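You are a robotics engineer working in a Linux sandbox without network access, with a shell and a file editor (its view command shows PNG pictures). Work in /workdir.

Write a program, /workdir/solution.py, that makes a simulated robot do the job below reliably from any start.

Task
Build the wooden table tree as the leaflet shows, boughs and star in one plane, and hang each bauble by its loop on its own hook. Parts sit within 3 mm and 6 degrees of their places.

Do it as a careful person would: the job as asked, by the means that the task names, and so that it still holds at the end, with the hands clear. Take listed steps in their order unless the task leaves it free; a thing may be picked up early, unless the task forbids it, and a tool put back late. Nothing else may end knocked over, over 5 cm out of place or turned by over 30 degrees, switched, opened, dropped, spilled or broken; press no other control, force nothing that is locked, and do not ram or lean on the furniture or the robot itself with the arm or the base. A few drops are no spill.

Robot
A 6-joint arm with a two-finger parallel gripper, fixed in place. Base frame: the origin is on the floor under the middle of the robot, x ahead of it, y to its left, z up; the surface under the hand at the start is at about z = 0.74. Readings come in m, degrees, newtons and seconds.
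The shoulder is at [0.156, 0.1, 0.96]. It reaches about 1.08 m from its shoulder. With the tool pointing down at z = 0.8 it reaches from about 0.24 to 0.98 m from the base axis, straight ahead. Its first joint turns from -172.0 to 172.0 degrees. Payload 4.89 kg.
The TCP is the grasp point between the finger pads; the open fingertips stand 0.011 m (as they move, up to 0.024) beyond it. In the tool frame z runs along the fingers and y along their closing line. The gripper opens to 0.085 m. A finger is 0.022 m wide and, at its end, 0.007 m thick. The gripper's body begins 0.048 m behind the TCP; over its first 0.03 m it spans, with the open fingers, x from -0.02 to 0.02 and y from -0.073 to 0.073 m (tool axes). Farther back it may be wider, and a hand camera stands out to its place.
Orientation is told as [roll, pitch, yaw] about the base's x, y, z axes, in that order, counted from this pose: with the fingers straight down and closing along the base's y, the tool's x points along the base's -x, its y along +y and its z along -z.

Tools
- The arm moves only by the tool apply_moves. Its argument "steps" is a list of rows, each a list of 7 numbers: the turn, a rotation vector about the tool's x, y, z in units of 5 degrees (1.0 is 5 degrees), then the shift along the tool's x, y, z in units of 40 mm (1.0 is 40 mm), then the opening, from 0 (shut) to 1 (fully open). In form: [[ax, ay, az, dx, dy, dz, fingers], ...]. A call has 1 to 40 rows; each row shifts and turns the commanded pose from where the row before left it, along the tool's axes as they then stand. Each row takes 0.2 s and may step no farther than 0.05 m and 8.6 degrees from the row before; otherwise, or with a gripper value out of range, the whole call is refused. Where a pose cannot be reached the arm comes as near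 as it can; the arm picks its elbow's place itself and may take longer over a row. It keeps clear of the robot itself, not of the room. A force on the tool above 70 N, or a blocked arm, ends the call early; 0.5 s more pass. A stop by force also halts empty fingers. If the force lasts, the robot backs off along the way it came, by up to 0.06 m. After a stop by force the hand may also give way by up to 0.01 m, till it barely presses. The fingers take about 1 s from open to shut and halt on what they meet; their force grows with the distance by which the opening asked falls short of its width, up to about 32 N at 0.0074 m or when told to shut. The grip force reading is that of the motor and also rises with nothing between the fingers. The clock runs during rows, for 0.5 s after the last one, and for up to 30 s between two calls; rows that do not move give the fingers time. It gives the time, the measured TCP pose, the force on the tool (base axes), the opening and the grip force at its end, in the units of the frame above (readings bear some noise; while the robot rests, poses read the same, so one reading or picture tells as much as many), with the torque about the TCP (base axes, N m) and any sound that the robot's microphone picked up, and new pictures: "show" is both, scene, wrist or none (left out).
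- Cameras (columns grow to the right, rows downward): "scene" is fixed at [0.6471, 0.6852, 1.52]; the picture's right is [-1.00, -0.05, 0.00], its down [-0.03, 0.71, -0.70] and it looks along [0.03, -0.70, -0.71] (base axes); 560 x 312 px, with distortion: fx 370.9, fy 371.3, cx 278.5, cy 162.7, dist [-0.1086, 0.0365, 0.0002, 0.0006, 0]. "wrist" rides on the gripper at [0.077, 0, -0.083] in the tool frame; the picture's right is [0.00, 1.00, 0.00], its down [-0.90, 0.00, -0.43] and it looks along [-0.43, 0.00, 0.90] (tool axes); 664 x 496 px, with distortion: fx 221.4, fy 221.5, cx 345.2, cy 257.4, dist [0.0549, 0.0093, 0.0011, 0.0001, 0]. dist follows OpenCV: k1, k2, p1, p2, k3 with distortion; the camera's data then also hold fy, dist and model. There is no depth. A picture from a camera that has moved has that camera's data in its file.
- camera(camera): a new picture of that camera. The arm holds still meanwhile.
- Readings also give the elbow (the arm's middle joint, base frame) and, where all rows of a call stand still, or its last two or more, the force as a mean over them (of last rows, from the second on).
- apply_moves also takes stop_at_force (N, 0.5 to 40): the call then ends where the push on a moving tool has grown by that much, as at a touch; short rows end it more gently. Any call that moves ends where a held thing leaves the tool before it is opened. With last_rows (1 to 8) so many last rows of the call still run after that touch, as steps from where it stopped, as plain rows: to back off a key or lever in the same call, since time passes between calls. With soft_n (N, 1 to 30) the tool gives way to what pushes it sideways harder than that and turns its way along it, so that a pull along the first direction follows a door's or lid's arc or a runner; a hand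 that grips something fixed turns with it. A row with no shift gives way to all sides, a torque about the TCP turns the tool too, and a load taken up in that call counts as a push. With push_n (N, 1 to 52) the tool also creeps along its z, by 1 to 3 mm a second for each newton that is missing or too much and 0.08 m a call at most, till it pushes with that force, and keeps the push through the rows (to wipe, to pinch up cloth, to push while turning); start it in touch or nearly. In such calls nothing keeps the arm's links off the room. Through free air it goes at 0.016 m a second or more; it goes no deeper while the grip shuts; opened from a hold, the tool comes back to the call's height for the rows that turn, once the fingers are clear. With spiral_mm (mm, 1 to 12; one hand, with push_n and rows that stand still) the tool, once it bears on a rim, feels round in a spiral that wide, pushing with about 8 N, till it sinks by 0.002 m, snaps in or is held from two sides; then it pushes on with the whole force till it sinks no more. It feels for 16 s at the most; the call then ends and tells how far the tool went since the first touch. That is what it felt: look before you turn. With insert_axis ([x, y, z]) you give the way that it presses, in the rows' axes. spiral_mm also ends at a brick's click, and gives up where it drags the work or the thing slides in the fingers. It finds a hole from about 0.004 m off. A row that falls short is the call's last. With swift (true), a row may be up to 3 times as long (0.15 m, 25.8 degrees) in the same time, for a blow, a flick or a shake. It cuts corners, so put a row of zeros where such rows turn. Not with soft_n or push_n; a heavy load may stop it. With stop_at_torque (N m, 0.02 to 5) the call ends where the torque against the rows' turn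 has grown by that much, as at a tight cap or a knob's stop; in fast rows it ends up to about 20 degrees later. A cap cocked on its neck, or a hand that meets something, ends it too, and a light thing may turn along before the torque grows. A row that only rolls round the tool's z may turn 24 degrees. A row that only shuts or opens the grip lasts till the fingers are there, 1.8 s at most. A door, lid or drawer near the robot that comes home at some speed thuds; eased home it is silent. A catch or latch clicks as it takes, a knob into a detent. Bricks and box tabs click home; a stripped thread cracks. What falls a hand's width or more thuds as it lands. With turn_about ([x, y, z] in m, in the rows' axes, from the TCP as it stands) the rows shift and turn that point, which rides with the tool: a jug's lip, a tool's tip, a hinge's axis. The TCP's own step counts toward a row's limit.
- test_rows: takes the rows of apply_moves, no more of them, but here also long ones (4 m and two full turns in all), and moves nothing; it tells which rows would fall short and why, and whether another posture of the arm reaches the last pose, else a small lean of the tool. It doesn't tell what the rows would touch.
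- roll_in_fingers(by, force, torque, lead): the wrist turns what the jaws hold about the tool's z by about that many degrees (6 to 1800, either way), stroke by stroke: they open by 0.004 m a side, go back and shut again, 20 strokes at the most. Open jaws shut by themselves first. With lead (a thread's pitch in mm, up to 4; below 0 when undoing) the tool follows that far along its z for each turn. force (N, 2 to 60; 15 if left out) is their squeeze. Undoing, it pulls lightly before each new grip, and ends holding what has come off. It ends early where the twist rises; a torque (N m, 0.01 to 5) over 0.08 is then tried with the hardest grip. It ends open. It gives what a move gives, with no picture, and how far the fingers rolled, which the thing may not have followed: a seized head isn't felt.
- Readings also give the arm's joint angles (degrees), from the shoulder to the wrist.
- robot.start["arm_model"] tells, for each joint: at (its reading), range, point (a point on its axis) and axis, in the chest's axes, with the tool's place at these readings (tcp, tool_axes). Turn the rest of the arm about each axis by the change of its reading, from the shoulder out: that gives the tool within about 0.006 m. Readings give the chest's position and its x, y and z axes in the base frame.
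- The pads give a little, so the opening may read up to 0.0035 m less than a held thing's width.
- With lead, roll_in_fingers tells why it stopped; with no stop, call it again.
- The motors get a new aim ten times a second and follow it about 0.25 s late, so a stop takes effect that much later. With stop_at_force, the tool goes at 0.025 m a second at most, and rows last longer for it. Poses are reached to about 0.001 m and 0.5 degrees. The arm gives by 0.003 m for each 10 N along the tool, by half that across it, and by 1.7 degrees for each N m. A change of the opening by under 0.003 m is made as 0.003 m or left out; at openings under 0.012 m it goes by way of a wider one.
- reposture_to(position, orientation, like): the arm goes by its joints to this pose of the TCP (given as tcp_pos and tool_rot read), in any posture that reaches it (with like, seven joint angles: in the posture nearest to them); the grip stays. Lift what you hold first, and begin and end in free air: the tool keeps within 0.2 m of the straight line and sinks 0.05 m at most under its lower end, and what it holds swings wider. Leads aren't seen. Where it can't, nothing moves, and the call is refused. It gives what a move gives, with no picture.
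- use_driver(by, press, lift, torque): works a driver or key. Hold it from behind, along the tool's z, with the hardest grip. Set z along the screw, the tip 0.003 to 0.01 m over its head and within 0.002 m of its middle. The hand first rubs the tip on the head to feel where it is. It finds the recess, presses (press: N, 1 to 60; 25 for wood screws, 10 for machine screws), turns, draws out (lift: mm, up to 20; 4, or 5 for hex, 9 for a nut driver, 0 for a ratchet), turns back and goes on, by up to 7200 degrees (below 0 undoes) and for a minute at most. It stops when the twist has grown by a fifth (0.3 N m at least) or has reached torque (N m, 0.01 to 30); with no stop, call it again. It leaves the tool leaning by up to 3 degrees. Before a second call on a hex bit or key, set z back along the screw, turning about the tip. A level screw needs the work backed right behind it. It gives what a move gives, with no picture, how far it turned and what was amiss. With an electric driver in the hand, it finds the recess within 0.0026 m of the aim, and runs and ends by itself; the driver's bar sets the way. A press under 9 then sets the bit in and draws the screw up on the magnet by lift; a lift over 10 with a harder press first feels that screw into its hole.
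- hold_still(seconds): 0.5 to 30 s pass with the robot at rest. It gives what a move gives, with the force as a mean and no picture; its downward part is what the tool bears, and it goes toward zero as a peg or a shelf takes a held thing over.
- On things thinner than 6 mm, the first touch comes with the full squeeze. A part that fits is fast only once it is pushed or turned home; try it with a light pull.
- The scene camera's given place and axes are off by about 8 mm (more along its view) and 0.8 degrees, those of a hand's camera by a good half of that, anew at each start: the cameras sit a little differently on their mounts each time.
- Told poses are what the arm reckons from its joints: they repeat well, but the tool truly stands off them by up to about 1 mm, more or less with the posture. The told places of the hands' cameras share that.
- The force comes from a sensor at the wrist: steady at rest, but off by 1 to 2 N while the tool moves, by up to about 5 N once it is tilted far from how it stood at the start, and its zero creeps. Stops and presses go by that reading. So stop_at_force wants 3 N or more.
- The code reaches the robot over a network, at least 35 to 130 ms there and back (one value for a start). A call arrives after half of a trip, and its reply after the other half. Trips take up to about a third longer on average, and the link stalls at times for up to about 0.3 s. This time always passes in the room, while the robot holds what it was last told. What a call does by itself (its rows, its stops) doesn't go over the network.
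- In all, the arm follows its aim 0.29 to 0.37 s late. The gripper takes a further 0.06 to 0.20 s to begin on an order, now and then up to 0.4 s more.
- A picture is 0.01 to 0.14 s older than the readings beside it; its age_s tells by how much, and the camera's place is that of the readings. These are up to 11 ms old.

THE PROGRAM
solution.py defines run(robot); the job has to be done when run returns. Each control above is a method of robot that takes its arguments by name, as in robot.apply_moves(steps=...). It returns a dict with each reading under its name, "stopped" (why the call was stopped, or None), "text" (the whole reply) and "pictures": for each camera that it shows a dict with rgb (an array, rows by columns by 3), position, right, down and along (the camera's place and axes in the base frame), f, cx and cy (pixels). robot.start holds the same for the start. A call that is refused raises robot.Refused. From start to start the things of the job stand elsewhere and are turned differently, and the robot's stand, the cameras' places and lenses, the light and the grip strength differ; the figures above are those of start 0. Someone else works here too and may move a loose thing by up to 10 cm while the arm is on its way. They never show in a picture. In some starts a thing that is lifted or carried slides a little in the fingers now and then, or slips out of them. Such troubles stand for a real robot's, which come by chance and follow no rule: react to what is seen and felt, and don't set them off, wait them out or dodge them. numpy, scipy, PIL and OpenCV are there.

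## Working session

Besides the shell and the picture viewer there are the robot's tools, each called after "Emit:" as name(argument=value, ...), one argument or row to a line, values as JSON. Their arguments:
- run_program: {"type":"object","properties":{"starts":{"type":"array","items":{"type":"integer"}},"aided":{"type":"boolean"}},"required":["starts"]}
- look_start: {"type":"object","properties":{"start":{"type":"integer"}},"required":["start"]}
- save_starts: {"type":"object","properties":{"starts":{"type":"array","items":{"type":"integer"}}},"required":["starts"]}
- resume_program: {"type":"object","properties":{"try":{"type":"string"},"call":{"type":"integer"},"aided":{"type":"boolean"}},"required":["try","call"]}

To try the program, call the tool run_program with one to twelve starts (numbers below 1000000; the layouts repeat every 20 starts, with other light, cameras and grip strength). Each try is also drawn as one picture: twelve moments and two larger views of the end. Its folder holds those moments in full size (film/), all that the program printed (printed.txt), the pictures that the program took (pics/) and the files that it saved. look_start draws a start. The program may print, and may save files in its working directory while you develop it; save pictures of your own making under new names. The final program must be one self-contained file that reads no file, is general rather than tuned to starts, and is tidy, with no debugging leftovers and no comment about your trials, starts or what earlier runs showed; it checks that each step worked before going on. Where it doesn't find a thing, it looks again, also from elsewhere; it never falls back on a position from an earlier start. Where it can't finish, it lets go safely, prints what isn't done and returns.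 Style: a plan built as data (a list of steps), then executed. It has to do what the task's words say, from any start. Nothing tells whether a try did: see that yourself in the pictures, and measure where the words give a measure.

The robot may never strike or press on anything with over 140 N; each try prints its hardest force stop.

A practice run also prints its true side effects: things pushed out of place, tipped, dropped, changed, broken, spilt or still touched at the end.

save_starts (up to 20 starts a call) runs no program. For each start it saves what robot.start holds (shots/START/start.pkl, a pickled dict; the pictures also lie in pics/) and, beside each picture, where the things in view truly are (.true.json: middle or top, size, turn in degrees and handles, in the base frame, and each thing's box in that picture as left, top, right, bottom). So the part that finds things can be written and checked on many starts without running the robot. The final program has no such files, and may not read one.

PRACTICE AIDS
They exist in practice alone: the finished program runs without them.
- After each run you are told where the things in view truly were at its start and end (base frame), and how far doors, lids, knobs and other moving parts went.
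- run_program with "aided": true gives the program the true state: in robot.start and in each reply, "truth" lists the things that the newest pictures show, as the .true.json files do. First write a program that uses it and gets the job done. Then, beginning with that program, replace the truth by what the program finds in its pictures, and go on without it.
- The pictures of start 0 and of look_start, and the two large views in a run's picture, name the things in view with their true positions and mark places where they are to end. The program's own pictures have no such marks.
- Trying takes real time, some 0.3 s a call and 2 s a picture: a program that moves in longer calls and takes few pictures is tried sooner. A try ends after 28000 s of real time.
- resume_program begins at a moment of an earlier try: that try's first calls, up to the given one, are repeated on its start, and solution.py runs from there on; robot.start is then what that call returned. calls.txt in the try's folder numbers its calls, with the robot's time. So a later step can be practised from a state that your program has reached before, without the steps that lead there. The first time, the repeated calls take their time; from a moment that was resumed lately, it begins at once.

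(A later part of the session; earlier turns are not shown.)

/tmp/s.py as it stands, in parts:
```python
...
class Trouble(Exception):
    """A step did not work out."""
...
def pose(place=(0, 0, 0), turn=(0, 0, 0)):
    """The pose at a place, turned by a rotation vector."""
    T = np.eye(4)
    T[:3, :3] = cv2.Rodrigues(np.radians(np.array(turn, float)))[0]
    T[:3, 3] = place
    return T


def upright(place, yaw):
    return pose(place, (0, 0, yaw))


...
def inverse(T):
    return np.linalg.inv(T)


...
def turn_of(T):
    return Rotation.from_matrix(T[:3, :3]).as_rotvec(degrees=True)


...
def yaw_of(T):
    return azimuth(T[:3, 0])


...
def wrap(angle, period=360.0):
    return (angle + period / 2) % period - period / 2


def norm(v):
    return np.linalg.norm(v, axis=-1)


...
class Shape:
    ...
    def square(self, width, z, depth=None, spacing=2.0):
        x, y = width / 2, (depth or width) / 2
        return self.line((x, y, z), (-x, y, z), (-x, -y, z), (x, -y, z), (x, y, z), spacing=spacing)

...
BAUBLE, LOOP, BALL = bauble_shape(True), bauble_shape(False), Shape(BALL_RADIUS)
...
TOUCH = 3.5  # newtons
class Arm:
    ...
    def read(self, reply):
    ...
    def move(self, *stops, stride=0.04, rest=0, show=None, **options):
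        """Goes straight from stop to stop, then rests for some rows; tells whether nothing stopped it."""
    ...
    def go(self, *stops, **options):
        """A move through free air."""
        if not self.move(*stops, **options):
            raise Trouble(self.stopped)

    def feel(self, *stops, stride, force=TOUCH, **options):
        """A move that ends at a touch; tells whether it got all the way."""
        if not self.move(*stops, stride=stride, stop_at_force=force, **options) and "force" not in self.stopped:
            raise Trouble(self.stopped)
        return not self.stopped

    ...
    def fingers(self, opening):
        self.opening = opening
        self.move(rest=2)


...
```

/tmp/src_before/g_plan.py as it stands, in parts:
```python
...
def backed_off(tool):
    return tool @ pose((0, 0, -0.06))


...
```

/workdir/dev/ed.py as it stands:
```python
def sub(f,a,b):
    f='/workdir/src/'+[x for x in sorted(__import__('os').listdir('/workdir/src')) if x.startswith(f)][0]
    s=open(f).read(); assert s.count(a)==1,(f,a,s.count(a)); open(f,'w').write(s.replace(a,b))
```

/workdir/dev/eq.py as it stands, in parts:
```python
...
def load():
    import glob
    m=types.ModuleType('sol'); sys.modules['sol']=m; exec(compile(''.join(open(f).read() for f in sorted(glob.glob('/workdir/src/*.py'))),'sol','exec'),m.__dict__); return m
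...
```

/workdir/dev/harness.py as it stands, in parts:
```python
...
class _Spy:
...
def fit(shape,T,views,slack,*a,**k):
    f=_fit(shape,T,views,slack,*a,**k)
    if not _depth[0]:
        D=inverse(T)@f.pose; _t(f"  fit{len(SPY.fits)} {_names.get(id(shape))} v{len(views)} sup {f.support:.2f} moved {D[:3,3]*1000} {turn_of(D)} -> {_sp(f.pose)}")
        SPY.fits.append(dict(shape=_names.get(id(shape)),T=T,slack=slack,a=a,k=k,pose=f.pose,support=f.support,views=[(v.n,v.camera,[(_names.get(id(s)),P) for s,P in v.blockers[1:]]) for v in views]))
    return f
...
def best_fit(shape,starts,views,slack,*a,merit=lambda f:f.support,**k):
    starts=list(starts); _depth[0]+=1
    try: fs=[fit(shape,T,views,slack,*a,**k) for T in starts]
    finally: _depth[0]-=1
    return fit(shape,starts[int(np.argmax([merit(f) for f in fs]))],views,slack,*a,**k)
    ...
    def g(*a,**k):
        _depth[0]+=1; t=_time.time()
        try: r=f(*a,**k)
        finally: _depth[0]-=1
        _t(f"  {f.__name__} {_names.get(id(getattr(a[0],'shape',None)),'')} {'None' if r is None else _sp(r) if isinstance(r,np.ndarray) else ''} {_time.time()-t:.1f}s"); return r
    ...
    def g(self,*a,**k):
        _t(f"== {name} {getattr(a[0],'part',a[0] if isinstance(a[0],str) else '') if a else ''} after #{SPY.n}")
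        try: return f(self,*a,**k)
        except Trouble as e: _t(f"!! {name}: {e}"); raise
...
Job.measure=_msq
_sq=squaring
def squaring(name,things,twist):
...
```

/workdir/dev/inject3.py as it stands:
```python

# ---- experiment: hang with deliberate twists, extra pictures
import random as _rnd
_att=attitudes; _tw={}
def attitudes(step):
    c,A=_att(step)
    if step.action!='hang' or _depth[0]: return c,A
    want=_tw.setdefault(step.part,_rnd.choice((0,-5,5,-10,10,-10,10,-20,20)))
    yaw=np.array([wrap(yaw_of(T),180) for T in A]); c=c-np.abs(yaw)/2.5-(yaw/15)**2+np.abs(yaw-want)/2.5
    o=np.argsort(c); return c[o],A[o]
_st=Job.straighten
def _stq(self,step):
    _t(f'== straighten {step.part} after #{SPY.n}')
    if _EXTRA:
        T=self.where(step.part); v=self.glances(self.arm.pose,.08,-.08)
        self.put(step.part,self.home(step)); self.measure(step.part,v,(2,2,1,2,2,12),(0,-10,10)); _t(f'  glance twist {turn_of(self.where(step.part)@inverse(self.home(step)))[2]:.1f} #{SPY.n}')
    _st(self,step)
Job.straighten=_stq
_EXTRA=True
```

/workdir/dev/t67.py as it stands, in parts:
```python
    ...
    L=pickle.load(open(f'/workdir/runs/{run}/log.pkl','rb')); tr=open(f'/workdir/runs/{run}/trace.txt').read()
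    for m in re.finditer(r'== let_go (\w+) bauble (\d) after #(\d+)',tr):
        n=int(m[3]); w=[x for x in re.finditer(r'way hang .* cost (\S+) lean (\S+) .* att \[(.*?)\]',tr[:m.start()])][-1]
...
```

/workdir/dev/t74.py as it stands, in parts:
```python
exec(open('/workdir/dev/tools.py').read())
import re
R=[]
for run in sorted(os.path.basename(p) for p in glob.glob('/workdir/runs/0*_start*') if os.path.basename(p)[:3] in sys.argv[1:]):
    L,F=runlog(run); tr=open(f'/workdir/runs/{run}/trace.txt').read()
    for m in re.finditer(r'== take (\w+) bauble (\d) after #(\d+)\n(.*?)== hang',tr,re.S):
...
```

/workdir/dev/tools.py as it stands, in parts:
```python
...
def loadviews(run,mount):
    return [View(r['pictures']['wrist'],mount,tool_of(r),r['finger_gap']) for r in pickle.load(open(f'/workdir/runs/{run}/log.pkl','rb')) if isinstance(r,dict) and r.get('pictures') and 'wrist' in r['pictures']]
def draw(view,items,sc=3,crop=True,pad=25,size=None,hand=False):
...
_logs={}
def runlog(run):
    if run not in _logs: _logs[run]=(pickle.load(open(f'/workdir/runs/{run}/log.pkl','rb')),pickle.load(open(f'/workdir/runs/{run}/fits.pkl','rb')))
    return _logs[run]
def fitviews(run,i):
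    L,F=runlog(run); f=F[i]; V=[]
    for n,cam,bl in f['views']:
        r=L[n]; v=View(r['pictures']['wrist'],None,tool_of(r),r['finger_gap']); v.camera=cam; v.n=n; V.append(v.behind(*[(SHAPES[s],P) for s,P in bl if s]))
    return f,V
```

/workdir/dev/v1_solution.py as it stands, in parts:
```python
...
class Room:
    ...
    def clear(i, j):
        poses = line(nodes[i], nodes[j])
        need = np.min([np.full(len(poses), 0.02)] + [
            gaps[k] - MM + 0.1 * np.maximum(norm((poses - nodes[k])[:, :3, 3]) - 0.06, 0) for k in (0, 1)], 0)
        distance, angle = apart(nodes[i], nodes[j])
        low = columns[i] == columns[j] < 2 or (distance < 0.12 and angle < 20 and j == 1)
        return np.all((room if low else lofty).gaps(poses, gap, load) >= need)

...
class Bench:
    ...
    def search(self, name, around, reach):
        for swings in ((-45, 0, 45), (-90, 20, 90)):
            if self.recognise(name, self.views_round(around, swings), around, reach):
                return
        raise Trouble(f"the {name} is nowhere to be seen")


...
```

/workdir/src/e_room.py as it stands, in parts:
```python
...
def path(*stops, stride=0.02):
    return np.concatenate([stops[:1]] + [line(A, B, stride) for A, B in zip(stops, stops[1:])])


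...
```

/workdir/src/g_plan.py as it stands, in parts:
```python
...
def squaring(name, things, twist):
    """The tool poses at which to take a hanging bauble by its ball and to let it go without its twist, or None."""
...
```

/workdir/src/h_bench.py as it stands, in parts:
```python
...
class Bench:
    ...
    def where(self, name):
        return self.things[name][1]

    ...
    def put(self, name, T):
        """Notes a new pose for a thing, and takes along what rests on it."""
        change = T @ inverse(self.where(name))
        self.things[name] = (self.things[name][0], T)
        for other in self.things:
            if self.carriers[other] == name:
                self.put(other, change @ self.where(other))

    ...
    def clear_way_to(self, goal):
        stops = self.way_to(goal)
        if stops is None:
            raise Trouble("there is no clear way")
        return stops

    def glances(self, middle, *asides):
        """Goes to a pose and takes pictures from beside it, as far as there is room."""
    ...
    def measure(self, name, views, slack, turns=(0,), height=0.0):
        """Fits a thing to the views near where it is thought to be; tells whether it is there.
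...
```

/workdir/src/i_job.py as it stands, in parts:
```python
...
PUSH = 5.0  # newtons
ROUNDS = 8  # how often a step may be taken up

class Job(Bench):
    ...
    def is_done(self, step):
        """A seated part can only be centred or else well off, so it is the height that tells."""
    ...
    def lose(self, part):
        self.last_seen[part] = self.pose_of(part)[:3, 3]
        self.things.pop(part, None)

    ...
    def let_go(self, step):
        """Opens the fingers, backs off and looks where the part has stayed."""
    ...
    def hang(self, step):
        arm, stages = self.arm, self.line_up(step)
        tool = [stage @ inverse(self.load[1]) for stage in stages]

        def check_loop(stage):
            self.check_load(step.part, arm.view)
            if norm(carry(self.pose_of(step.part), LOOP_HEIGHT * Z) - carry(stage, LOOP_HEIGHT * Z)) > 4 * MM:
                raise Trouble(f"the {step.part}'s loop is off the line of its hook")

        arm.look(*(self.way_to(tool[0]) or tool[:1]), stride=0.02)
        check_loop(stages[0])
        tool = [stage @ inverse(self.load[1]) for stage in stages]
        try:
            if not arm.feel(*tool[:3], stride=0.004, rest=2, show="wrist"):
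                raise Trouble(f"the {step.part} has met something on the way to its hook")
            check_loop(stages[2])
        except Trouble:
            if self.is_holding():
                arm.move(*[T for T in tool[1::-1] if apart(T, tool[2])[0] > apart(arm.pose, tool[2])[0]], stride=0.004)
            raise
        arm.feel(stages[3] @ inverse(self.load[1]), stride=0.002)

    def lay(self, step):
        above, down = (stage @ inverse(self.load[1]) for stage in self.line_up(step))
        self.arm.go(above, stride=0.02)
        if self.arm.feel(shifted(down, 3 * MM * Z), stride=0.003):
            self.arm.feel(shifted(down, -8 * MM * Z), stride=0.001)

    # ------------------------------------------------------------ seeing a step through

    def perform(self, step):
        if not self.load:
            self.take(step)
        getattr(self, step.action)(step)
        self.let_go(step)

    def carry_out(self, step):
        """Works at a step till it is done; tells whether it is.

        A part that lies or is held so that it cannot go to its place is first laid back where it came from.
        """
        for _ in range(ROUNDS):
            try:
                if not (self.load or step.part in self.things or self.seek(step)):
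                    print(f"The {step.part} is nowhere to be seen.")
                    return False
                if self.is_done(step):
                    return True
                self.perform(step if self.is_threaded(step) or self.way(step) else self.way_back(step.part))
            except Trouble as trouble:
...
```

```bash
cd /workdir; cat > dev/t79.py <<'EOF'
exec(open('/workdir/dev/tools.py').read())
import re
G=[];Lp=[]
for run in sorted(os.path.basename(p) for p in glob.glob('/workdir/runs/0*_start*') if os.path.basename(p)[:3] in sys.argv[1:]):
    L=pickle.load(open(f'/workdir/runs/{run}/log.pkl','rb')); tr=open(f'/workdir/runs/{run}/trace.txt').read().split('\n'); out=''
    for i,l in enumerate(tr):
        if m:=re.match(r'== let_go (\w+) bauble (\d) after #(\d+)',l): p=np.array(L[int(m[3])]['tcp_pos']); out+=f'\n{run} {m[1]} {m[2]}'
        if m:=re.match(r'  twist (\w+) bauble (\d) (\S+) ok (\w+) views (\[.*\])',l):
            ns=eval(m[5]); key={'red':'long','silver':'medium','blue':'short'}[m[1]]
            if not ns: out+=' noviews'; continue
            T=[t for n in ns for t in L[n].get('truth',[])]
            b=[t for t in T if 'looped' in t['name'] and norm(np.array(t['centre'])-p)<.035]; by=[t['yaw'] for t in T if key+' fir' in t['name']]
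            true=wrap(b[0]['yaw']-by[0],180) if b and by else np.nan; gl='glance' in tr[i+1]; sup=re.search(r'sup (\S+)',tr[i-1])[1]
            out+=f" | {'g' if gl else 'L'}{len(ns)} {float(m[3]):5.1f} ({true:3.0f}) {sup}{'' if m[4]=='True' else ' UNSEEN'}"; (G if gl else Lp).append(float(m[3])-true)
        if 'squaring' in l: out+=' ->'+l[l.index('bauble')+14:]
        if '~~' in l or '!!' in l: out+='\n      '+l+'\n'
    print(out)
for n,a in (('glance',G),('loop',Lp)):
    if a: print(n,len(a),np.sqrt(np.nanmean(np.square(a))).round(2),np.nanmax(np.abs(a)))
EOF
python dev/t79.py 041
```

```text
041_start202 red 1 | g2 -11.7 (-13) 0.83 | L2 -15.0 (-13) 0.73 -> [-180.    0.  -30.] 0.1s | L2   2.6 (  2) 0.79
041_start202 red 2 | g2  -2.8 ( -2) 0.79 | L2  -0.3 ( -2) 0.68
041_start202 silver 1 | g2   7.8 (  5) 0.83 | L2   4.2 (  5) 0.75 ->-180.    0.  -30.] 0.1s | L2   0.5 (  1) 0.75
041_start202 silver 2 | g2  -4.3 ( -4) 0.77 | L2  -3.7 ( -4) 0.81 ->[-180.    0.  -30.] 0.1s | L2   1.0 (  0) 0.80
041_start202 blue 1 | g2   1.5 (  1) 0.78 | L2   0.1 (  1) 0.74
041_start202 blue 2

041_start203 red 1
041_start203 red 2 | g2   0.2 (  3) 0.78 | L2   3.5 (  3) 0.84 ->-130.   16.  -50.] 1.0s | L2  -0.6 (  0) 0.79
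041_start203 silver 1 | g2   3.6 (  4) 0.76 | L2   3.5 (  4) 0.77 ->180.   0. -30.] 0.1s | L2   0.6 (  1) 0.74
041_start203 silver 2 | g2   6.3 (  9) 0.80 | L2   8.0 (  9) 0.75 ->180.   8. -25.] 0.1s | L2   1.1 (  1) 0.81
041_start203 blue 1 | g2  -7.0 ( -6) 0.70 | L2   9.5 ( -6) 0.68 ->180.   0. -25.] 0.1s | L2 -13.2 (-15) 0.75 -> [-160.    0.  -25.] 0.3s | L2  -1.4 ( -1) 0.68
041_start203 blue 2 | g2  -3.1 ( -1) 0.75 | L2  -3.9 ( -1) 0.73 ->[180.   0. -30.] 0.1s | L2  -3.6 (  3) 0.65 ->[180.   0. -30.] 0.1s | L2   4.7 (  6) 0.66 ->180.   0. -30.] 0.1s

      !! take: stopped in row 6: the held thing left the tool; the commanded pose is now the measured one

      ~~ tight #128 [('silver bauble 1', 30, -1)] 23

041_start209 red 1 | g2   6.6 (  9) 0.74 | L2   7.4 (  9) 0.66 ->180.   0. -30.] 0.1s | L2  -0.0 (  0) 0.67
041_start209 red 2 | g2   4.8 (  6) 0.64 | L2   6.2 (  6) 0.77 ->-10. -24. -25.] 0.4s | L2   7.9 (  8) 0.80 ->-20. -16. -20.] 0.5s | L2  -0.2 (  0) 0.83
041_start209 silver 1 | g2  -1.1 ( -4) 0.88 | L2  -1.6 ( -4) 0.77
      !! hang: the silver bauble 2's loop is off the line of its hook

041_start209 silver 2
041_start209 blue 1 | g2   2.5 (  5) 0.82 | L2   3.9 (  5) 0.80 ->180.   0. -30.] 0.1s | L2  -1.5 (  1) 0.74
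041_start209 blue 2 | g2  -6.6 ( -6) 0.67 | L2  -5.3 ( -6) 0.70 ->[180.   0. -30.] 0.1s | L2  -2.7 ( -2) 0.72

041_start210 red 1 | g2   2.3 (  1) 0.72 | L2   2.0 (  1) 0.60
041_start210 red 2 | g2   0.4 (  1) 0.85 | L2   2.1 (  1) 0.82
041_start210 silver 1 | g2   4.6 (  2) 0.79 | L2   0.6 (  2) 0.76
041_start210 silver 2
041_start210 blue 1 | g2   1.1 (  2) 0.80 | L2   4.7 (  2) 0.83 ->180.   0. -30.] 0.1s | L2  -3.9 ( -3) 0.76 ->[180.   0. -30.] 0.1s | L2   3.2 (  1) 0.89
041_start210 blue 2 | g2 -11.5 (-13) 0.65 | L2  -9.6 (-13) 0.64 ->[180.   0. -30.] 0.1s | L2  -4.4 ( -4) 0.69 ->[180.   0. -30.] 0.1s | L2  -5.7 (  1) 0.66 ->[180.   0. -30.] 0.1s
glance 20 1.81 2.9
loop 39 3.2 15.5
```

```bash
cd /workdir; grep -n -B8 -A32 "held thing left" runs/041_start209/trace.txt | cut -c1-210 | sed -n 1,70p; cat dev/show.py
```

```text
66-  way seat long bough cost 0.75 lean 30 grip [44.28 -0.   29.28] att [0. 0. 0.] 0.4s
67-    #32 t=123.7 20r {'show': 'wrist'} [887.6 220.  819.7] F[-0.7, -0.5, -0.7] gap 0.0439   
68-    #33 t=125.1 4r {'show': 'wrist'} [859.9 183.8 819.4] F[0.0, -0.3, -1.0] gap 0.0439   
69-  fit12 long bough v2 sup 0.76 moved [-0.35  0.53  0.18] [ 0.    0.   -0.07] -> [894.64 155.77 740.18] yaw 141.82 up [0. 0.]
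70-    #34 t=129.0 15r {'stop_at_force': 3.5, 'show': 'wrist'} [859.5 182.9 769.7] F[-0.8, 0.2, -0.8] gap 0.0439   
71-  fit13 long bough v1 sup 0.83 moved [0.11 0.08 0.24] [ 0.    0.   -0.05] -> [894.5  155.78 740.42] yaw 141.78 up [0. 0.]
72-  fit14 long bough v3 sup 0.78 moved [ 0.05 -0.01  0.15] [ 0.    0.   -0.01] -> [894.61 155.81 740.33] yaw 141.82 up [0. 0.]
73-    #35 t=131.0 2r  [859.5 182.8 769.9] F[-0.9, 0.0, -0.6] gap 0.0241   
74:    #36 t=132.8 6r  [859.4 182.8 819.7] F[-0.5, 0.3, -1.2] gap 0.0 stopped in row 6: the held thing left the tool; the commanded pose is now the measured one  
75:!! take: stopped in row 6: the held thing left the tool; the commanded pose is now the measured one
76-    #37 t=134.1 3r  [859.4 182.8 819.5] F[-0.1, -0.2, -0.9] gap 0.0   
77-== set_down long bough after #37
78-    #38 t=135.9 2r  [859.5 182.8 819.6] F[-0.6, 0.1, -1.3] gap 0.0439   
79-    #39 t=137.8 6r  [836.1 201.2 871.2] F[-0.8, -0.6, -0.9] gap 0.0439   
80-== seek long bough after #39
81-    #40 t=139.3 4r {'show': 'wrist'} [891.  159.  884.8] F[-1.1, 0.0, -1.2] gap 0.0439   
82-    #41 t=142.6 13r {'show': 'wrist'} [890.4 155.6 884.1] F[-0.9, -0.6, -0.1] gap 0.0439   
83-    #42 t=145.9 13r {'show': 'wrist'} [893.2 152.9 884.2] F[-0.9, -0.8, 0.3] gap 0.0439   
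84-  fit15 long bough v3 sup 0.84 moved [ 3.78 -0.48  0.34] [-0.07  0.26  0.32] -> [892.01 159.11 740.34] yaw 142.21 up [-0.25  0.11]
85-  way seat long bough cost 0.75 lean 30 grip [44.28  0.   29.28] att [0. 0. 0.] 0.2s
86-== take long bough after #42
87-  way seat long bough cost 0.75 lean 30 grip [44.28  0.   29.28] att [0. 0. 0.] 0.3s
88-    #43 t=155.3 24r {'show': 'wrist'} [884.  222.  819.8] F[-0.6, -0.6, -0.9] gap 0.0439   
89-    #44 t=156.8 4r {'show': 'wrist'} [857.2 186.2 819.6] F[-0.2, -0.5, -0.6] gap 0.0439   
90-  fit16 long bough v2 sup 0.74 moved [-0.26  0.04 -0.01] [-0.32 -0.44  0.13] -> [892.2  158.92 740.33] yaw 142.34 up [-0.1  -0.42]
91-    #45 t=160.7 15r {'stop_at_force': 3.5, 'show': 'wrist'} [857.1 186.2 769.4] F[-0.5, -0.2, -0.8] gap 0.0439   
92-  fit17 long bough v1 sup 0.78 moved [ 0.19  0.41 -0.19] [ 0.3  -0.18 -0.05] -> [891.8  158.72 740.14] yaw 142.28 up [ 0.23 -0.29]
93-  fit18 long bough v3 sup 0.71 moved [-0.12  0.12 -0.19] [0.02 0.12 0.05] -> [892.22 158.75 740.14] yaw 142.38 up [-0.18 -0.32]
94-    #46 t=162.6 2r  [857.1 186.2 769.5] F[-0.7, 0.1, -0.6] gap 0.0241   
95-    #47 t=164.5 6r  [856.8 185.9 819.2] F[-0.3, -0.3, -1.6] gap 0.0241   
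96-== seat long bough after #47
97-  way seat long bough cost 0.01 lean 30 grip [44.6  -0.   29.22] att [0. 0. 0.] 0.0s
98-    #48 t=168.6 16r {'show': 'wrist'} [ 567.2  -62.3 1071.2] F[-1.2, -0.4, -1.4] gap 0.0241   
99-    #49 t=170.6 6r {'show': 'wrist'} [ 617.5 -203.9 1071.8] F[-0.7, -0.3, -0.7] gap 0.0241   
100-  fit19 long bough v2 sup 0.75 moved [ 0.04 -0.04  0.06] [ 0.19 -0.22 -0.13] -> [-23.8    0.04  47.64] yaw 0.15 up [-29.06   0.19]
101-  fit20 long bough v2 sup 0.77 moved [-0.53  0.06 12.04] [ 0.29  6.86 -0.22] -> [-23.66  -0.06  47.62] yaw 0.23 up [-29.16   0.3 ]
102-  load  [ 0.04 -0.04  0.06] [ 0.19 -0.22 -0.13]
103-  fit21 TRUNK v2 sup 0.92 moved [-0.1  -0.04  0.34] [0.05 0.09 0.3 ] -> [ 634.6  -118.23  746.34] yaw -159.98 up [-0.19  0.05]
104-  way seat long bough cost 0.01 lean 30 grip [44.67  0.24 28.99] att [0. 0. 0.] 0.0s
105-    #50 t=173.9 4r  [ 591.  -133.5 1070.8] F[-1.1, -0.3, -0.7] gap 0.0241   
106-    #51 t=180.4 29r {'stop_at_force': 3.5} [ 591.  -133.3  929.1] F[-1.1, -0.3, -0.8] gap 0.0241   
107-    #52 t=181.7 3r {'show': 'wrist'} [ 591.  -133.3  929.3] F[-0.9, -0.1, -0.7] gap 0.0241   
exec(open('/workdir/dev/tools.py').read())
# show.py size cols run:fit[:view] ...   (size<0: whole picture)
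size,cols=int(sys.argv[1]),int(sys.argv[2]); ims=[]; run=None
for a in sys.argv[3:]:
    p=a.split(':')
    if '_' in p[0]: run=p.pop(0)
    f,V=fitviews(run,int(p[0]))
    for v in (V if len(p)<2 else [V[int(p[1])]]):
        im=np.ascontiguousarray(draw(v,[(SHAPES[f['shape']],f['pose'])],sc=4 if size>0 else 2,crop=size>0,size=abs(size))[::-1,::-1]); cv2.putText(im,f"{p[0]} #{v.n} {f['support']:.2f}",(3,14),0,0.5,(255,255,0),1); ims.append(im)
sheet(ims,cols)
```

```bash
cd /workdir; grep -n -B12 -A8 "~~ tight" runs/041_start209/trace.txt | cut -c1-200; sed -n 20,60p dev/tools.py; python dev/show.py 200 6 $(python - <<'EOF'
import re
for run in ('041_start203','041_start210'):
    tr=open(f'/workdir/runs/{run}/trace.txt').read().split('\n'); o=[]
    for i,l in enumerate(tr):
        if re.match(r'  twist blue',l): o.append(re.match(r'  fit(\d+)',tr[i-1])[1])
    print(' '.join(f'{run}:{k}' for k in o[:6]),end=' ')
EOF
)
```

```text
259-    #124 t=368.4 2r  [ 437.4 -160.1  794.1] F[-0.8, -0.2, 0.3] gap 0.0275   
260-    #125 t=370.3 6r  [ 437.3 -160.3  843.9] F[-1.1, -0.7, 0.0] gap 0.0275   
261-== hang red bauble 1 after #125
262-  way hang red bauble 1 cost -2.89 lean 30 grip [ 4.86  0.02 17.97] att [ 15.32 -10.93  -8.53] 0.0s
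263-    #126 t=373.8 13r {'show': 'wrist'} [ 467.  -151.2  855.7] F[-1.0, -0.4, -0.6] gap 0.0275   
264-    #127 t=375.5 5r {'show': 'wrist'} [ 481.3 -211.9  933.6] F[-0.4, -0.8, -0.9] gap 0.0275   
265-  fit66 BAUBLE v2 sup 0.77 moved [ 0.26 -0.38  0.15] [ 1.04 -0.21  0.07] -> [ 5.03  0.39 17.7 ] yaw 0.18 up [-29.12   1.06]
266-  fit67 BALL v2 sup 0.74 moved [ 0.1  -0.33  0.02] [ 0.  0. -0.] -> [ 4.96  0.33 17.9 ] yaw 0.25 up [-28.93   0.02]
267-  fit68 BAUBLE v2 sup 0.77 moved [ 0.2  -0.05  0.15] [ 1.04 -0.2   0.07] -> [ 5.05  0.39 17.67] yaw 0.18 up [-29.11   1.06]
268-  load  [ 0.26 -0.38  0.15] [ 1.04 -0.21  0.07]
269-  fit69 long bough v2 sup 0.86 moved [0.28 0.51 0.39] [-0.32  0.08 -0.58] -> [ 634.06 -117.67  828.4 ] yaw -159.92 up [-0.15 -0.17]
270-  way hang red bauble 1 cost -2.89 lean 31 grip [ 4.66  0.73 17.79] att [ 15.32 -10.93  -8.53] 0.0s
271:~~ tight #128 [('silver bauble 1', 30, -1)] 23
272-    #128 t=378.3 8r {'show': 'wrist'} [ 483.  -174.3  834.4] F[-0.4, -0.9, -0.4] gap 0.0275   
273-  fit70 BAUBLE v1 sup 0.71 moved [-0.38  0.22  0.36] [0.08 0.03 0.15] -> [ 4.51  0.17 17.58] yaw 0.00 up [-29.09   1.14]
274-  fit71 BALL v1 sup 0.62 moved [-0.27  0.24  0.33] [ 0. -0. -0.] -> [ 4.63  0.15 17.55] yaw 0.18 up [-29.12   1.06]
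275-  fit72 BAUBLE v1 sup 0.71 moved [-0.28 -0.01 -0.03] [0.09 0.02 0.17] -> [ 4.41  0.17 17.71] yaw -0.02 up [-29.09   1.15]
276-  load  [-0.38  0.22  0.36] [0.08 0.03 0.15]
277-    #129 t=382.2 15r {'stop_at_force': 3.5, 'show': 'wrist'} [ 513.2 -163.9  826.1] F[-1.5, -0.5, -1.0] gap 0.0275   
278-  fit73 BAUBLE v1 sup 0.66 moved [ 0.2   0.22 -0.84] [ 0.6  -0.06  0.22] -> [ 5.11 -0.06 18.21] yaw -0.25 up [-29.13   1.74]
279-  fit74 BALL v1 sup 0.71 moved [0.46 0.28 0.92] [ 0.  0. -0.] -> [ 4.44 -0.09 19.56] yaw 0.00 up [-29.09   1.14]
    if crop and allp and len(np.concatenate(allp)):
        p=np.concatenate(allp); c=(p.min(0)+p.max(0))/2; h=(p.max(0)-p.min(0)).max()/2+pad
        im=cv2.getRectSubPix(im,(int(2*h*sc),int(2*h*sc)),tuple(float(x) for x in c*sc))
    if size: im=cv2.resize(im,(size,int(size*im.shape[0]/im.shape[1])),interpolation=cv2.INTER_AREA)
    return im
def sheet(ims,cols,out='/workdir/v/a.png'):
    H=max(i.shape[0] for i in ims);W=max(i.shape[1] for i in ims)
    ims=[cv2.copyMakeBorder(i,0,H-i.shape[0],0,W-i.shape[1],0) for i in ims]
    while len(ims)%cols: ims.append(ims[0]*0)
    cv2.imwrite(out,np.vstack([np.hstack(ims[i:i+cols]) for i in range(0,len(ims),cols)]))
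def sp(T): return f"{np.round(T[:3,3]*1000,2)} yaw {yaw_of(T):.2f} up {np.round(np.degrees(T[:2,2]),2)}"
def survey_run(n): return [os.path.basename(p) for p in glob.glob(f'/workdir/runs/00[789]_start{n}')][0]
def survey(n,mount=None): return loadviews(survey_run(n),mount)
def truths(n):
    out={}
    for r in pickle.load(open(f'/workdir/runs/{survey_run(n)}/log.pkl','rb')):
        for t in r.get('truth',[]): out[t['name'],tuple(t['centre'])]=t
    return list(out.values())
def true_of(ts,name): return [t for t in ts if name in t['name']]
SHAPES={k:v for k,v in list(globals().items()) if isinstance(v,Shape)}; SHAPES.update({n:k.shape for n,k in KINDS.items() if 'bough' in n})
_logs={}
def runlog(run):
    if run not in _logs: _logs[run]=(pickle.load(open(f'/workdir/runs/{run}/log.pkl','rb')),pickle.load(open(f'/workdir/runs/{run}/fits.pkl','rb')))
    return _logs[run]
def fitviews(run,i):
    L,F=runlog(run); f=F[i]; V=[]
    for n,cam,bl in f['views']:
        r=L[n]; v=View(r['pictures']['wrist'],None,tool_of(r),r['finger_gap']); v.camera=cam; v.n=n; V.append(v.behind(*[(SHAPES[s],P) for s,P in bl if s]))
    return f,V
```

View /workdir/v/a.png

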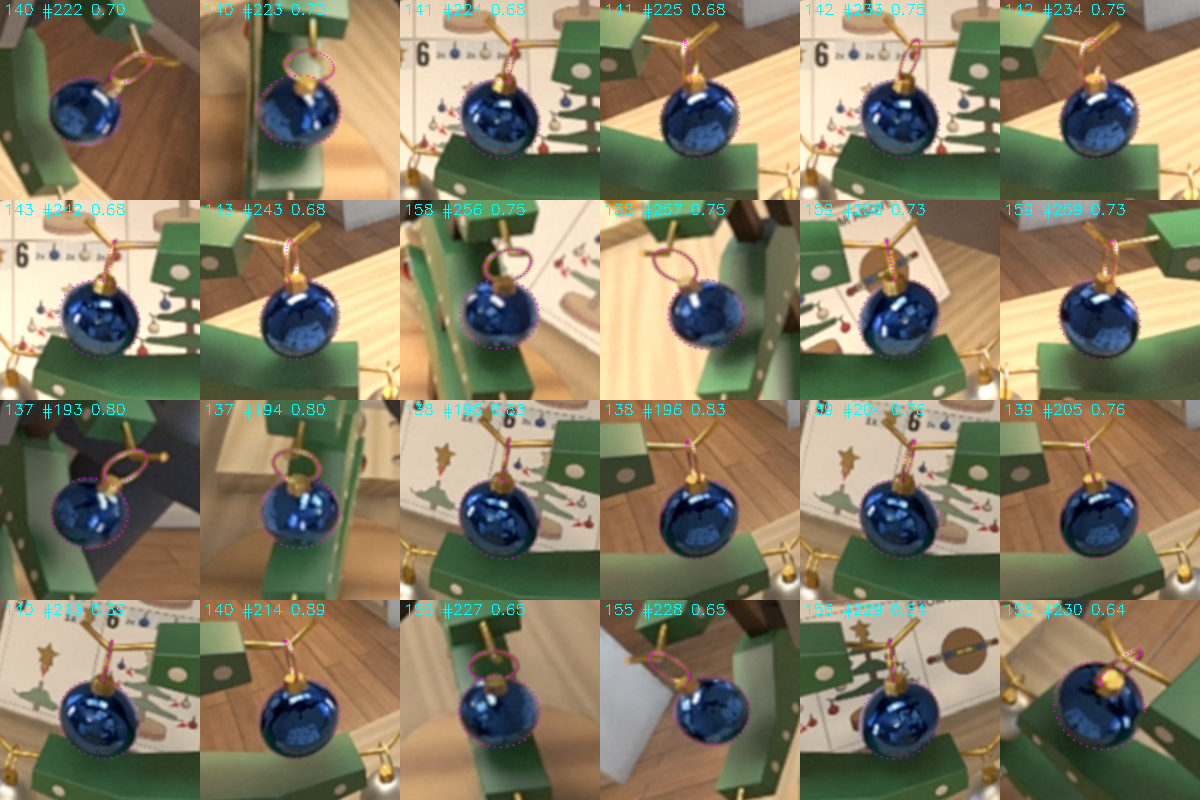

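```bash
cd /workdir; cat > dev/t80.py <<'EOF'
exec(open('/workdir/dev/tools.py').read())
import re
D=[]
for run in sorted(os.path.basename(p) for p in glob.glob('/workdir/runs/0*_start*') if os.path.basename(p)[:3] in sys.argv[1:]):
    L,F=runlog(run); tr=open(f'/workdir/runs/{run}/trace.txt').read().split('\n'); last=None
    for i,l in enumerate(tr):
        if m:=re.match(r'  fit(\d+) BAUBLE v1',l): last=int(m[1])
        if (m:=re.match(r'  twist (\w+) bauble (\d) (\S+) ok (\w+) views (\[.*\])',l)) and ('glance' in tr[i+1] or '041' not in run):
            k=int(re.match(r'  fit(\d+)',tr[i-1])[1]); f,V=fitviews(run,k); _,V0=fitviews(run,last)
            T=[t for v in V for t in L[v.n].get('truth',[])]; b=[t for t in T if 'looped' in t['name'] and norm(np.array(t['centre'])-f['T'][:3,3])<.02]
            if b: D.append((run,m[1],f,V,V0 if V0[0].n>V[0].n-3 else [],b[0]))
    _logs.clear()
def variant(name,g):
    E=np.array([wrap(yaw_of(g(f,V,V0))-b['yaw'],180) for _,_,f,V,V0,b in D]); print(f'{name:28s} rms {np.sqrt(np.mean(E**2)):.2f} max {np.abs(E).max():.1f}',E.round(0))
def home(f): return f['T']
def starts(f,ts=(0,-10,10)): return [f['T']@pose(turn=t*Z) for t in ts]
variant('as run',lambda f,V,V0:f['pose'])
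variant('3 views',lambda f,V,V0:best_fit(BAUBLE,starts(f),V+V0,(2,2,1,2,2,12)).pose)
variant('single start',lambda f,V,V0:fit(BAUBLE,f['T'],V,(2,2,1,2,2,12)).pose)
variant('slack 30',lambda f,V,V0:best_fit(BAUBLE,starts(f),V,(2,2,1,2,2,30)).pose)
variant('tight tilt',lambda f,V,V0:best_fit(BAUBLE,starts(f),V,(2,2,1,.7,.7,12)).pose)
variant('loose tilt',lambda f,V,V0:best_fit(BAUBLE,starts(f),V,(3,3,2,8,8,15)).pose)
variant('refit',lambda f,V,V0:fit(BAUBLE,f['pose'],V,(2,2,1,2,2,12),(2,2,2)).pose)
variant('loop only',lambda f,V,V0:fit(LOOP,f['pose'],V,(1,1,1,1,1,12),(2,2,2)).pose)
variant('loop only 3',lambda f,V,V0:fit(LOOP,f['pose'],V+V0,(1,1,1,1,1,12),(2,2,2)).pose)
print('true',np.array([wrap(b['yaw']-yaw_of(f['T']),180) for _,_,f,_,_,b in D]).round(0))
print('base',np.array([norm(V[0].eye-V[1].eye)*1000 for _,_,f,V,_,b in D]).round(0))
EOF
python dev/t80.py 041
```

```text
as run                       rms 1.80 max 2.9 [ 1. -1.  3. -1.  0. -3. -1. -2. -1. -2. -2. -1.  3. -2. -1.  2. -0.  2. -1.  2.]
3 views                      rms 1.51 max 2.9 [ 2. -3. -0.  0. -1. -0. -3. -2. -0. -1. -1. -0.  1.  0. -2.  1. -3.  2. -1. -1.]
single start                 rms 1.81 max 2.8 [ 1. -1.  3. -1.  0. -3. -1. -2. -2. -2. -2. -2.  2. -2. -1.  2. -0.  2. -1.  2.]
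slack 30                     rms 1.58 max 5.9 [-0.  0.  2. -0.  1. -1.  0.  0. -1. -2. -1. -2.  0.  0. -0. -0.  0.  2.  0.  6.]
tight tilt                   rms 3.44 max 9.4 [-0.  1.  5. -4.  3.  1. -1. -9. -1. -2. -1. -2.  0. -3.  6. -0. -3. -5. -1.  1.]
loose tilt                   rms 2.52 max 8.4 [ 2.  0. -1.  0. -1. -2.  0. -3. -4. -1. -2. -2.  2. -2. -1. -1. -1.  2.  0.  8.]
refit                        rms 0.80 max 1.7 [-0. -0.  1.  0.  0. -1. -0. -0. -1. -2. -1. -2.  1.  0. -0. -0.  0.  1.  0.  1.]
loop only                    rms 0.90 max 2.2 [-0. -0.  1.  0.  1. -1. -0. -0.  0. -2. -1. -2.  1. -0. -0.  0.  1.  1.  1.  1.]
loop only 3                  rms 0.85 max 1.5 [-1.  0.  1.  0.  1. -1. -1. -0. -1. -1. -1. -1.  1.  0. -1. -0.  1.  0.  1.  0.]
true [-13.   8.  -5.   7.   1.  13.   4.   9.   4.   9.   9.   6. -14.  14.   4.  -9.   1.  -8.  12.  -4.]
base [160. 160. 161. 160. 160.   1. 161. 160. 161. 160. 161. 159. 160. 136. 161. 159. 161. 160. 161. 161.]
```

```bash
cd /workdir; cp backup/src_v8/h_bench.py backup/src_v8/i_job.py src/
cat > /tmp/e.py <<'EOF'
exec(open('dev/ed.py').read())
sub('i_','''        arm.feel(stages[3] @ inverse(self.load[1]), stride=0.002)
''','''        arm.feel(stages[3] @ inverse(self.load[1]), stride=0.002)

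    def twist_of(self, step):
        """Measures from both sides how far a bauble has turned on its hook."""
        views = self.glances(self.arm.pose, 0.08, -0.08)
        self.put(step.part, self.home(step))
        seen = [self.measure(step.part, views, (2, 2, 1, 2, 2, 12)) for _ in range(2)]
        if not any(seen):
            self.lose(step.part)
            raise Trouble(f"the {step.part} does not show on its hook")
        return turn_of(self.where(step.part) @ inverse(self.home(step)))[2]

    def straighten(self, step):
        """A bauble may turn as it swings free; if it has, the fingers take it by its ball and turn it back."""
        arm, opening = self.arm, self.arm.opening
        for tries_left in (2, 1, 0):
            twist = self.twist_of(step)
            if abs(twist) < ASKEW:
                return
            grasp, square = tries_left and squaring(step.part, self.things, twist) or (None, None)
            if grasp is None:
                raise Trouble(f"the {step.part} stays {abs(twist):.0f} degrees askew on its hook")
            arm.go(*self.clear_way_to(backed_off(grasp)))
            if arm.feel(grasp, stride=0.005):
                arm.fingers(0.0)
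                arm.move(square, stride=0.002, stop_at_force=TOUCH)
                arm.fingers(opening)
            arm.go(backed_off(arm.pose), stride=0.012)
''')
sub('i_','''        self.let_go(step)

    def carry_out''','''        self.let_go(step)
        if step.action == "hang" and self.is_done(step):
            self.straighten(step)

    def carry_out''')
sub('i_','''ROUNDS = 8 ''','''ASKEW = 4.0  # a bauble that has turned on its hook by more than this is turned back
ROUNDS = 8 ''')
sub('i_','''            grasp, square = tries_left and squaring(step.part, self.things, twist) or (None, None)
            if grasp is None:
                raise Trouble(f"the {step.part} stays {abs(twist):.0f} degrees askew on its hook")
''','''            way = tries_left and squaring(step.part, self.things, twist)
            if not way:
                raise Trouble(f"the {step.part} stays {abs(twist):.0f} degrees askew on its hook")
            grasp, square = way
''')
EOF
python /tmp/e.py; sed -i 's/^_EXTRA=True/_EXTRA=False/' dev/inject3.py
cat >> dev/t80.py <<'EOF'
variant('twice',lambda f,V,V0:fit(BAUBLE,fit(BAUBLE,f['T'],V,(2,2,1,2,2,12)).pose,V,(2,2,1,2,2,12)).pose)
def up(T): return upright(T[:3,3],yaw_of(T))
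variant('twice about',lambda f,V,V0:fit(BAUBLE,(P:=fit(BAUBLE,f['T'],V,(2,2,1,2,2,12)).pose),V,(2,2,1,2,2,12),about=up(P)).pose)
EOF
python dev/t80.py 041 | tail -2; grep -n "def squaring" -A16 src/g_plan.py
```

```text
twice                        rms 0.86 max 1.9 [-0. -0.  1.  0.  0. -1. -0. -0. -1. -2. -1. -2.  1.  0. -0. -0.  0.  1.  0.  2.]
twice about                  rms 0.91 max 2.3 [-0.  0.  1.  0.  0. -1. -0. -0. -1. -2. -1. -2.  1.  0. -0. -0.  0.  1.  0.  2.]
214:def squaring(name, things, twist):
215-    """The tool poses at which to take a hanging bauble by its ball and to let it go without its twist, or None."""
216-    kind, T = KINDS[name], things[name][1]
217-    room = Room([thing for other, thing in things.items() if other != name], 1.0)
218-    opening, untwist = opening_for(kind, kind.width), upright(T[:3, 3] + 0.5 * MM * Z, -twist) @ pose(-T[:3, 3])
219-    ways = sorted(itertools.product(range(0, 360, 10), range(15, 61, 5), range(-24, 25, 8)),
220-                  key=lambda way: norm([wrap(way[0], 180), way[1] - 30, way[2]]))
221-    grasps = np.array([upright(T[:3, 3], yaw_of(T) + yaw) @ pose(turn=roll * X)
222-                       @ pinching((0, 0, 0), 0, lean, BALL_DEPTH, kind.width) for yaw, lean, roll in ways])
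223-    for grasp in grasps[room.leeway(grasps) > MM]:
224-        stops = backed_off(grasp), grasp, untwist @ grasp, backed_off(untwist @ grasp)
225-        if room.gaps(stops[1:3], opening).min() > MM and room.gaps(path(*stops), opening).min() > MM:
226-            return stops[1:3]
227-    return None
228-
229-
230-def best_way(step, things, holds):
```

```bash
cd /workdir; cat src/*.py dev/harness.py dev/inject3.py > solution.py; python -c "import ast;ast.parse(open('solution.py').read())"
```

```text
(no output)
```

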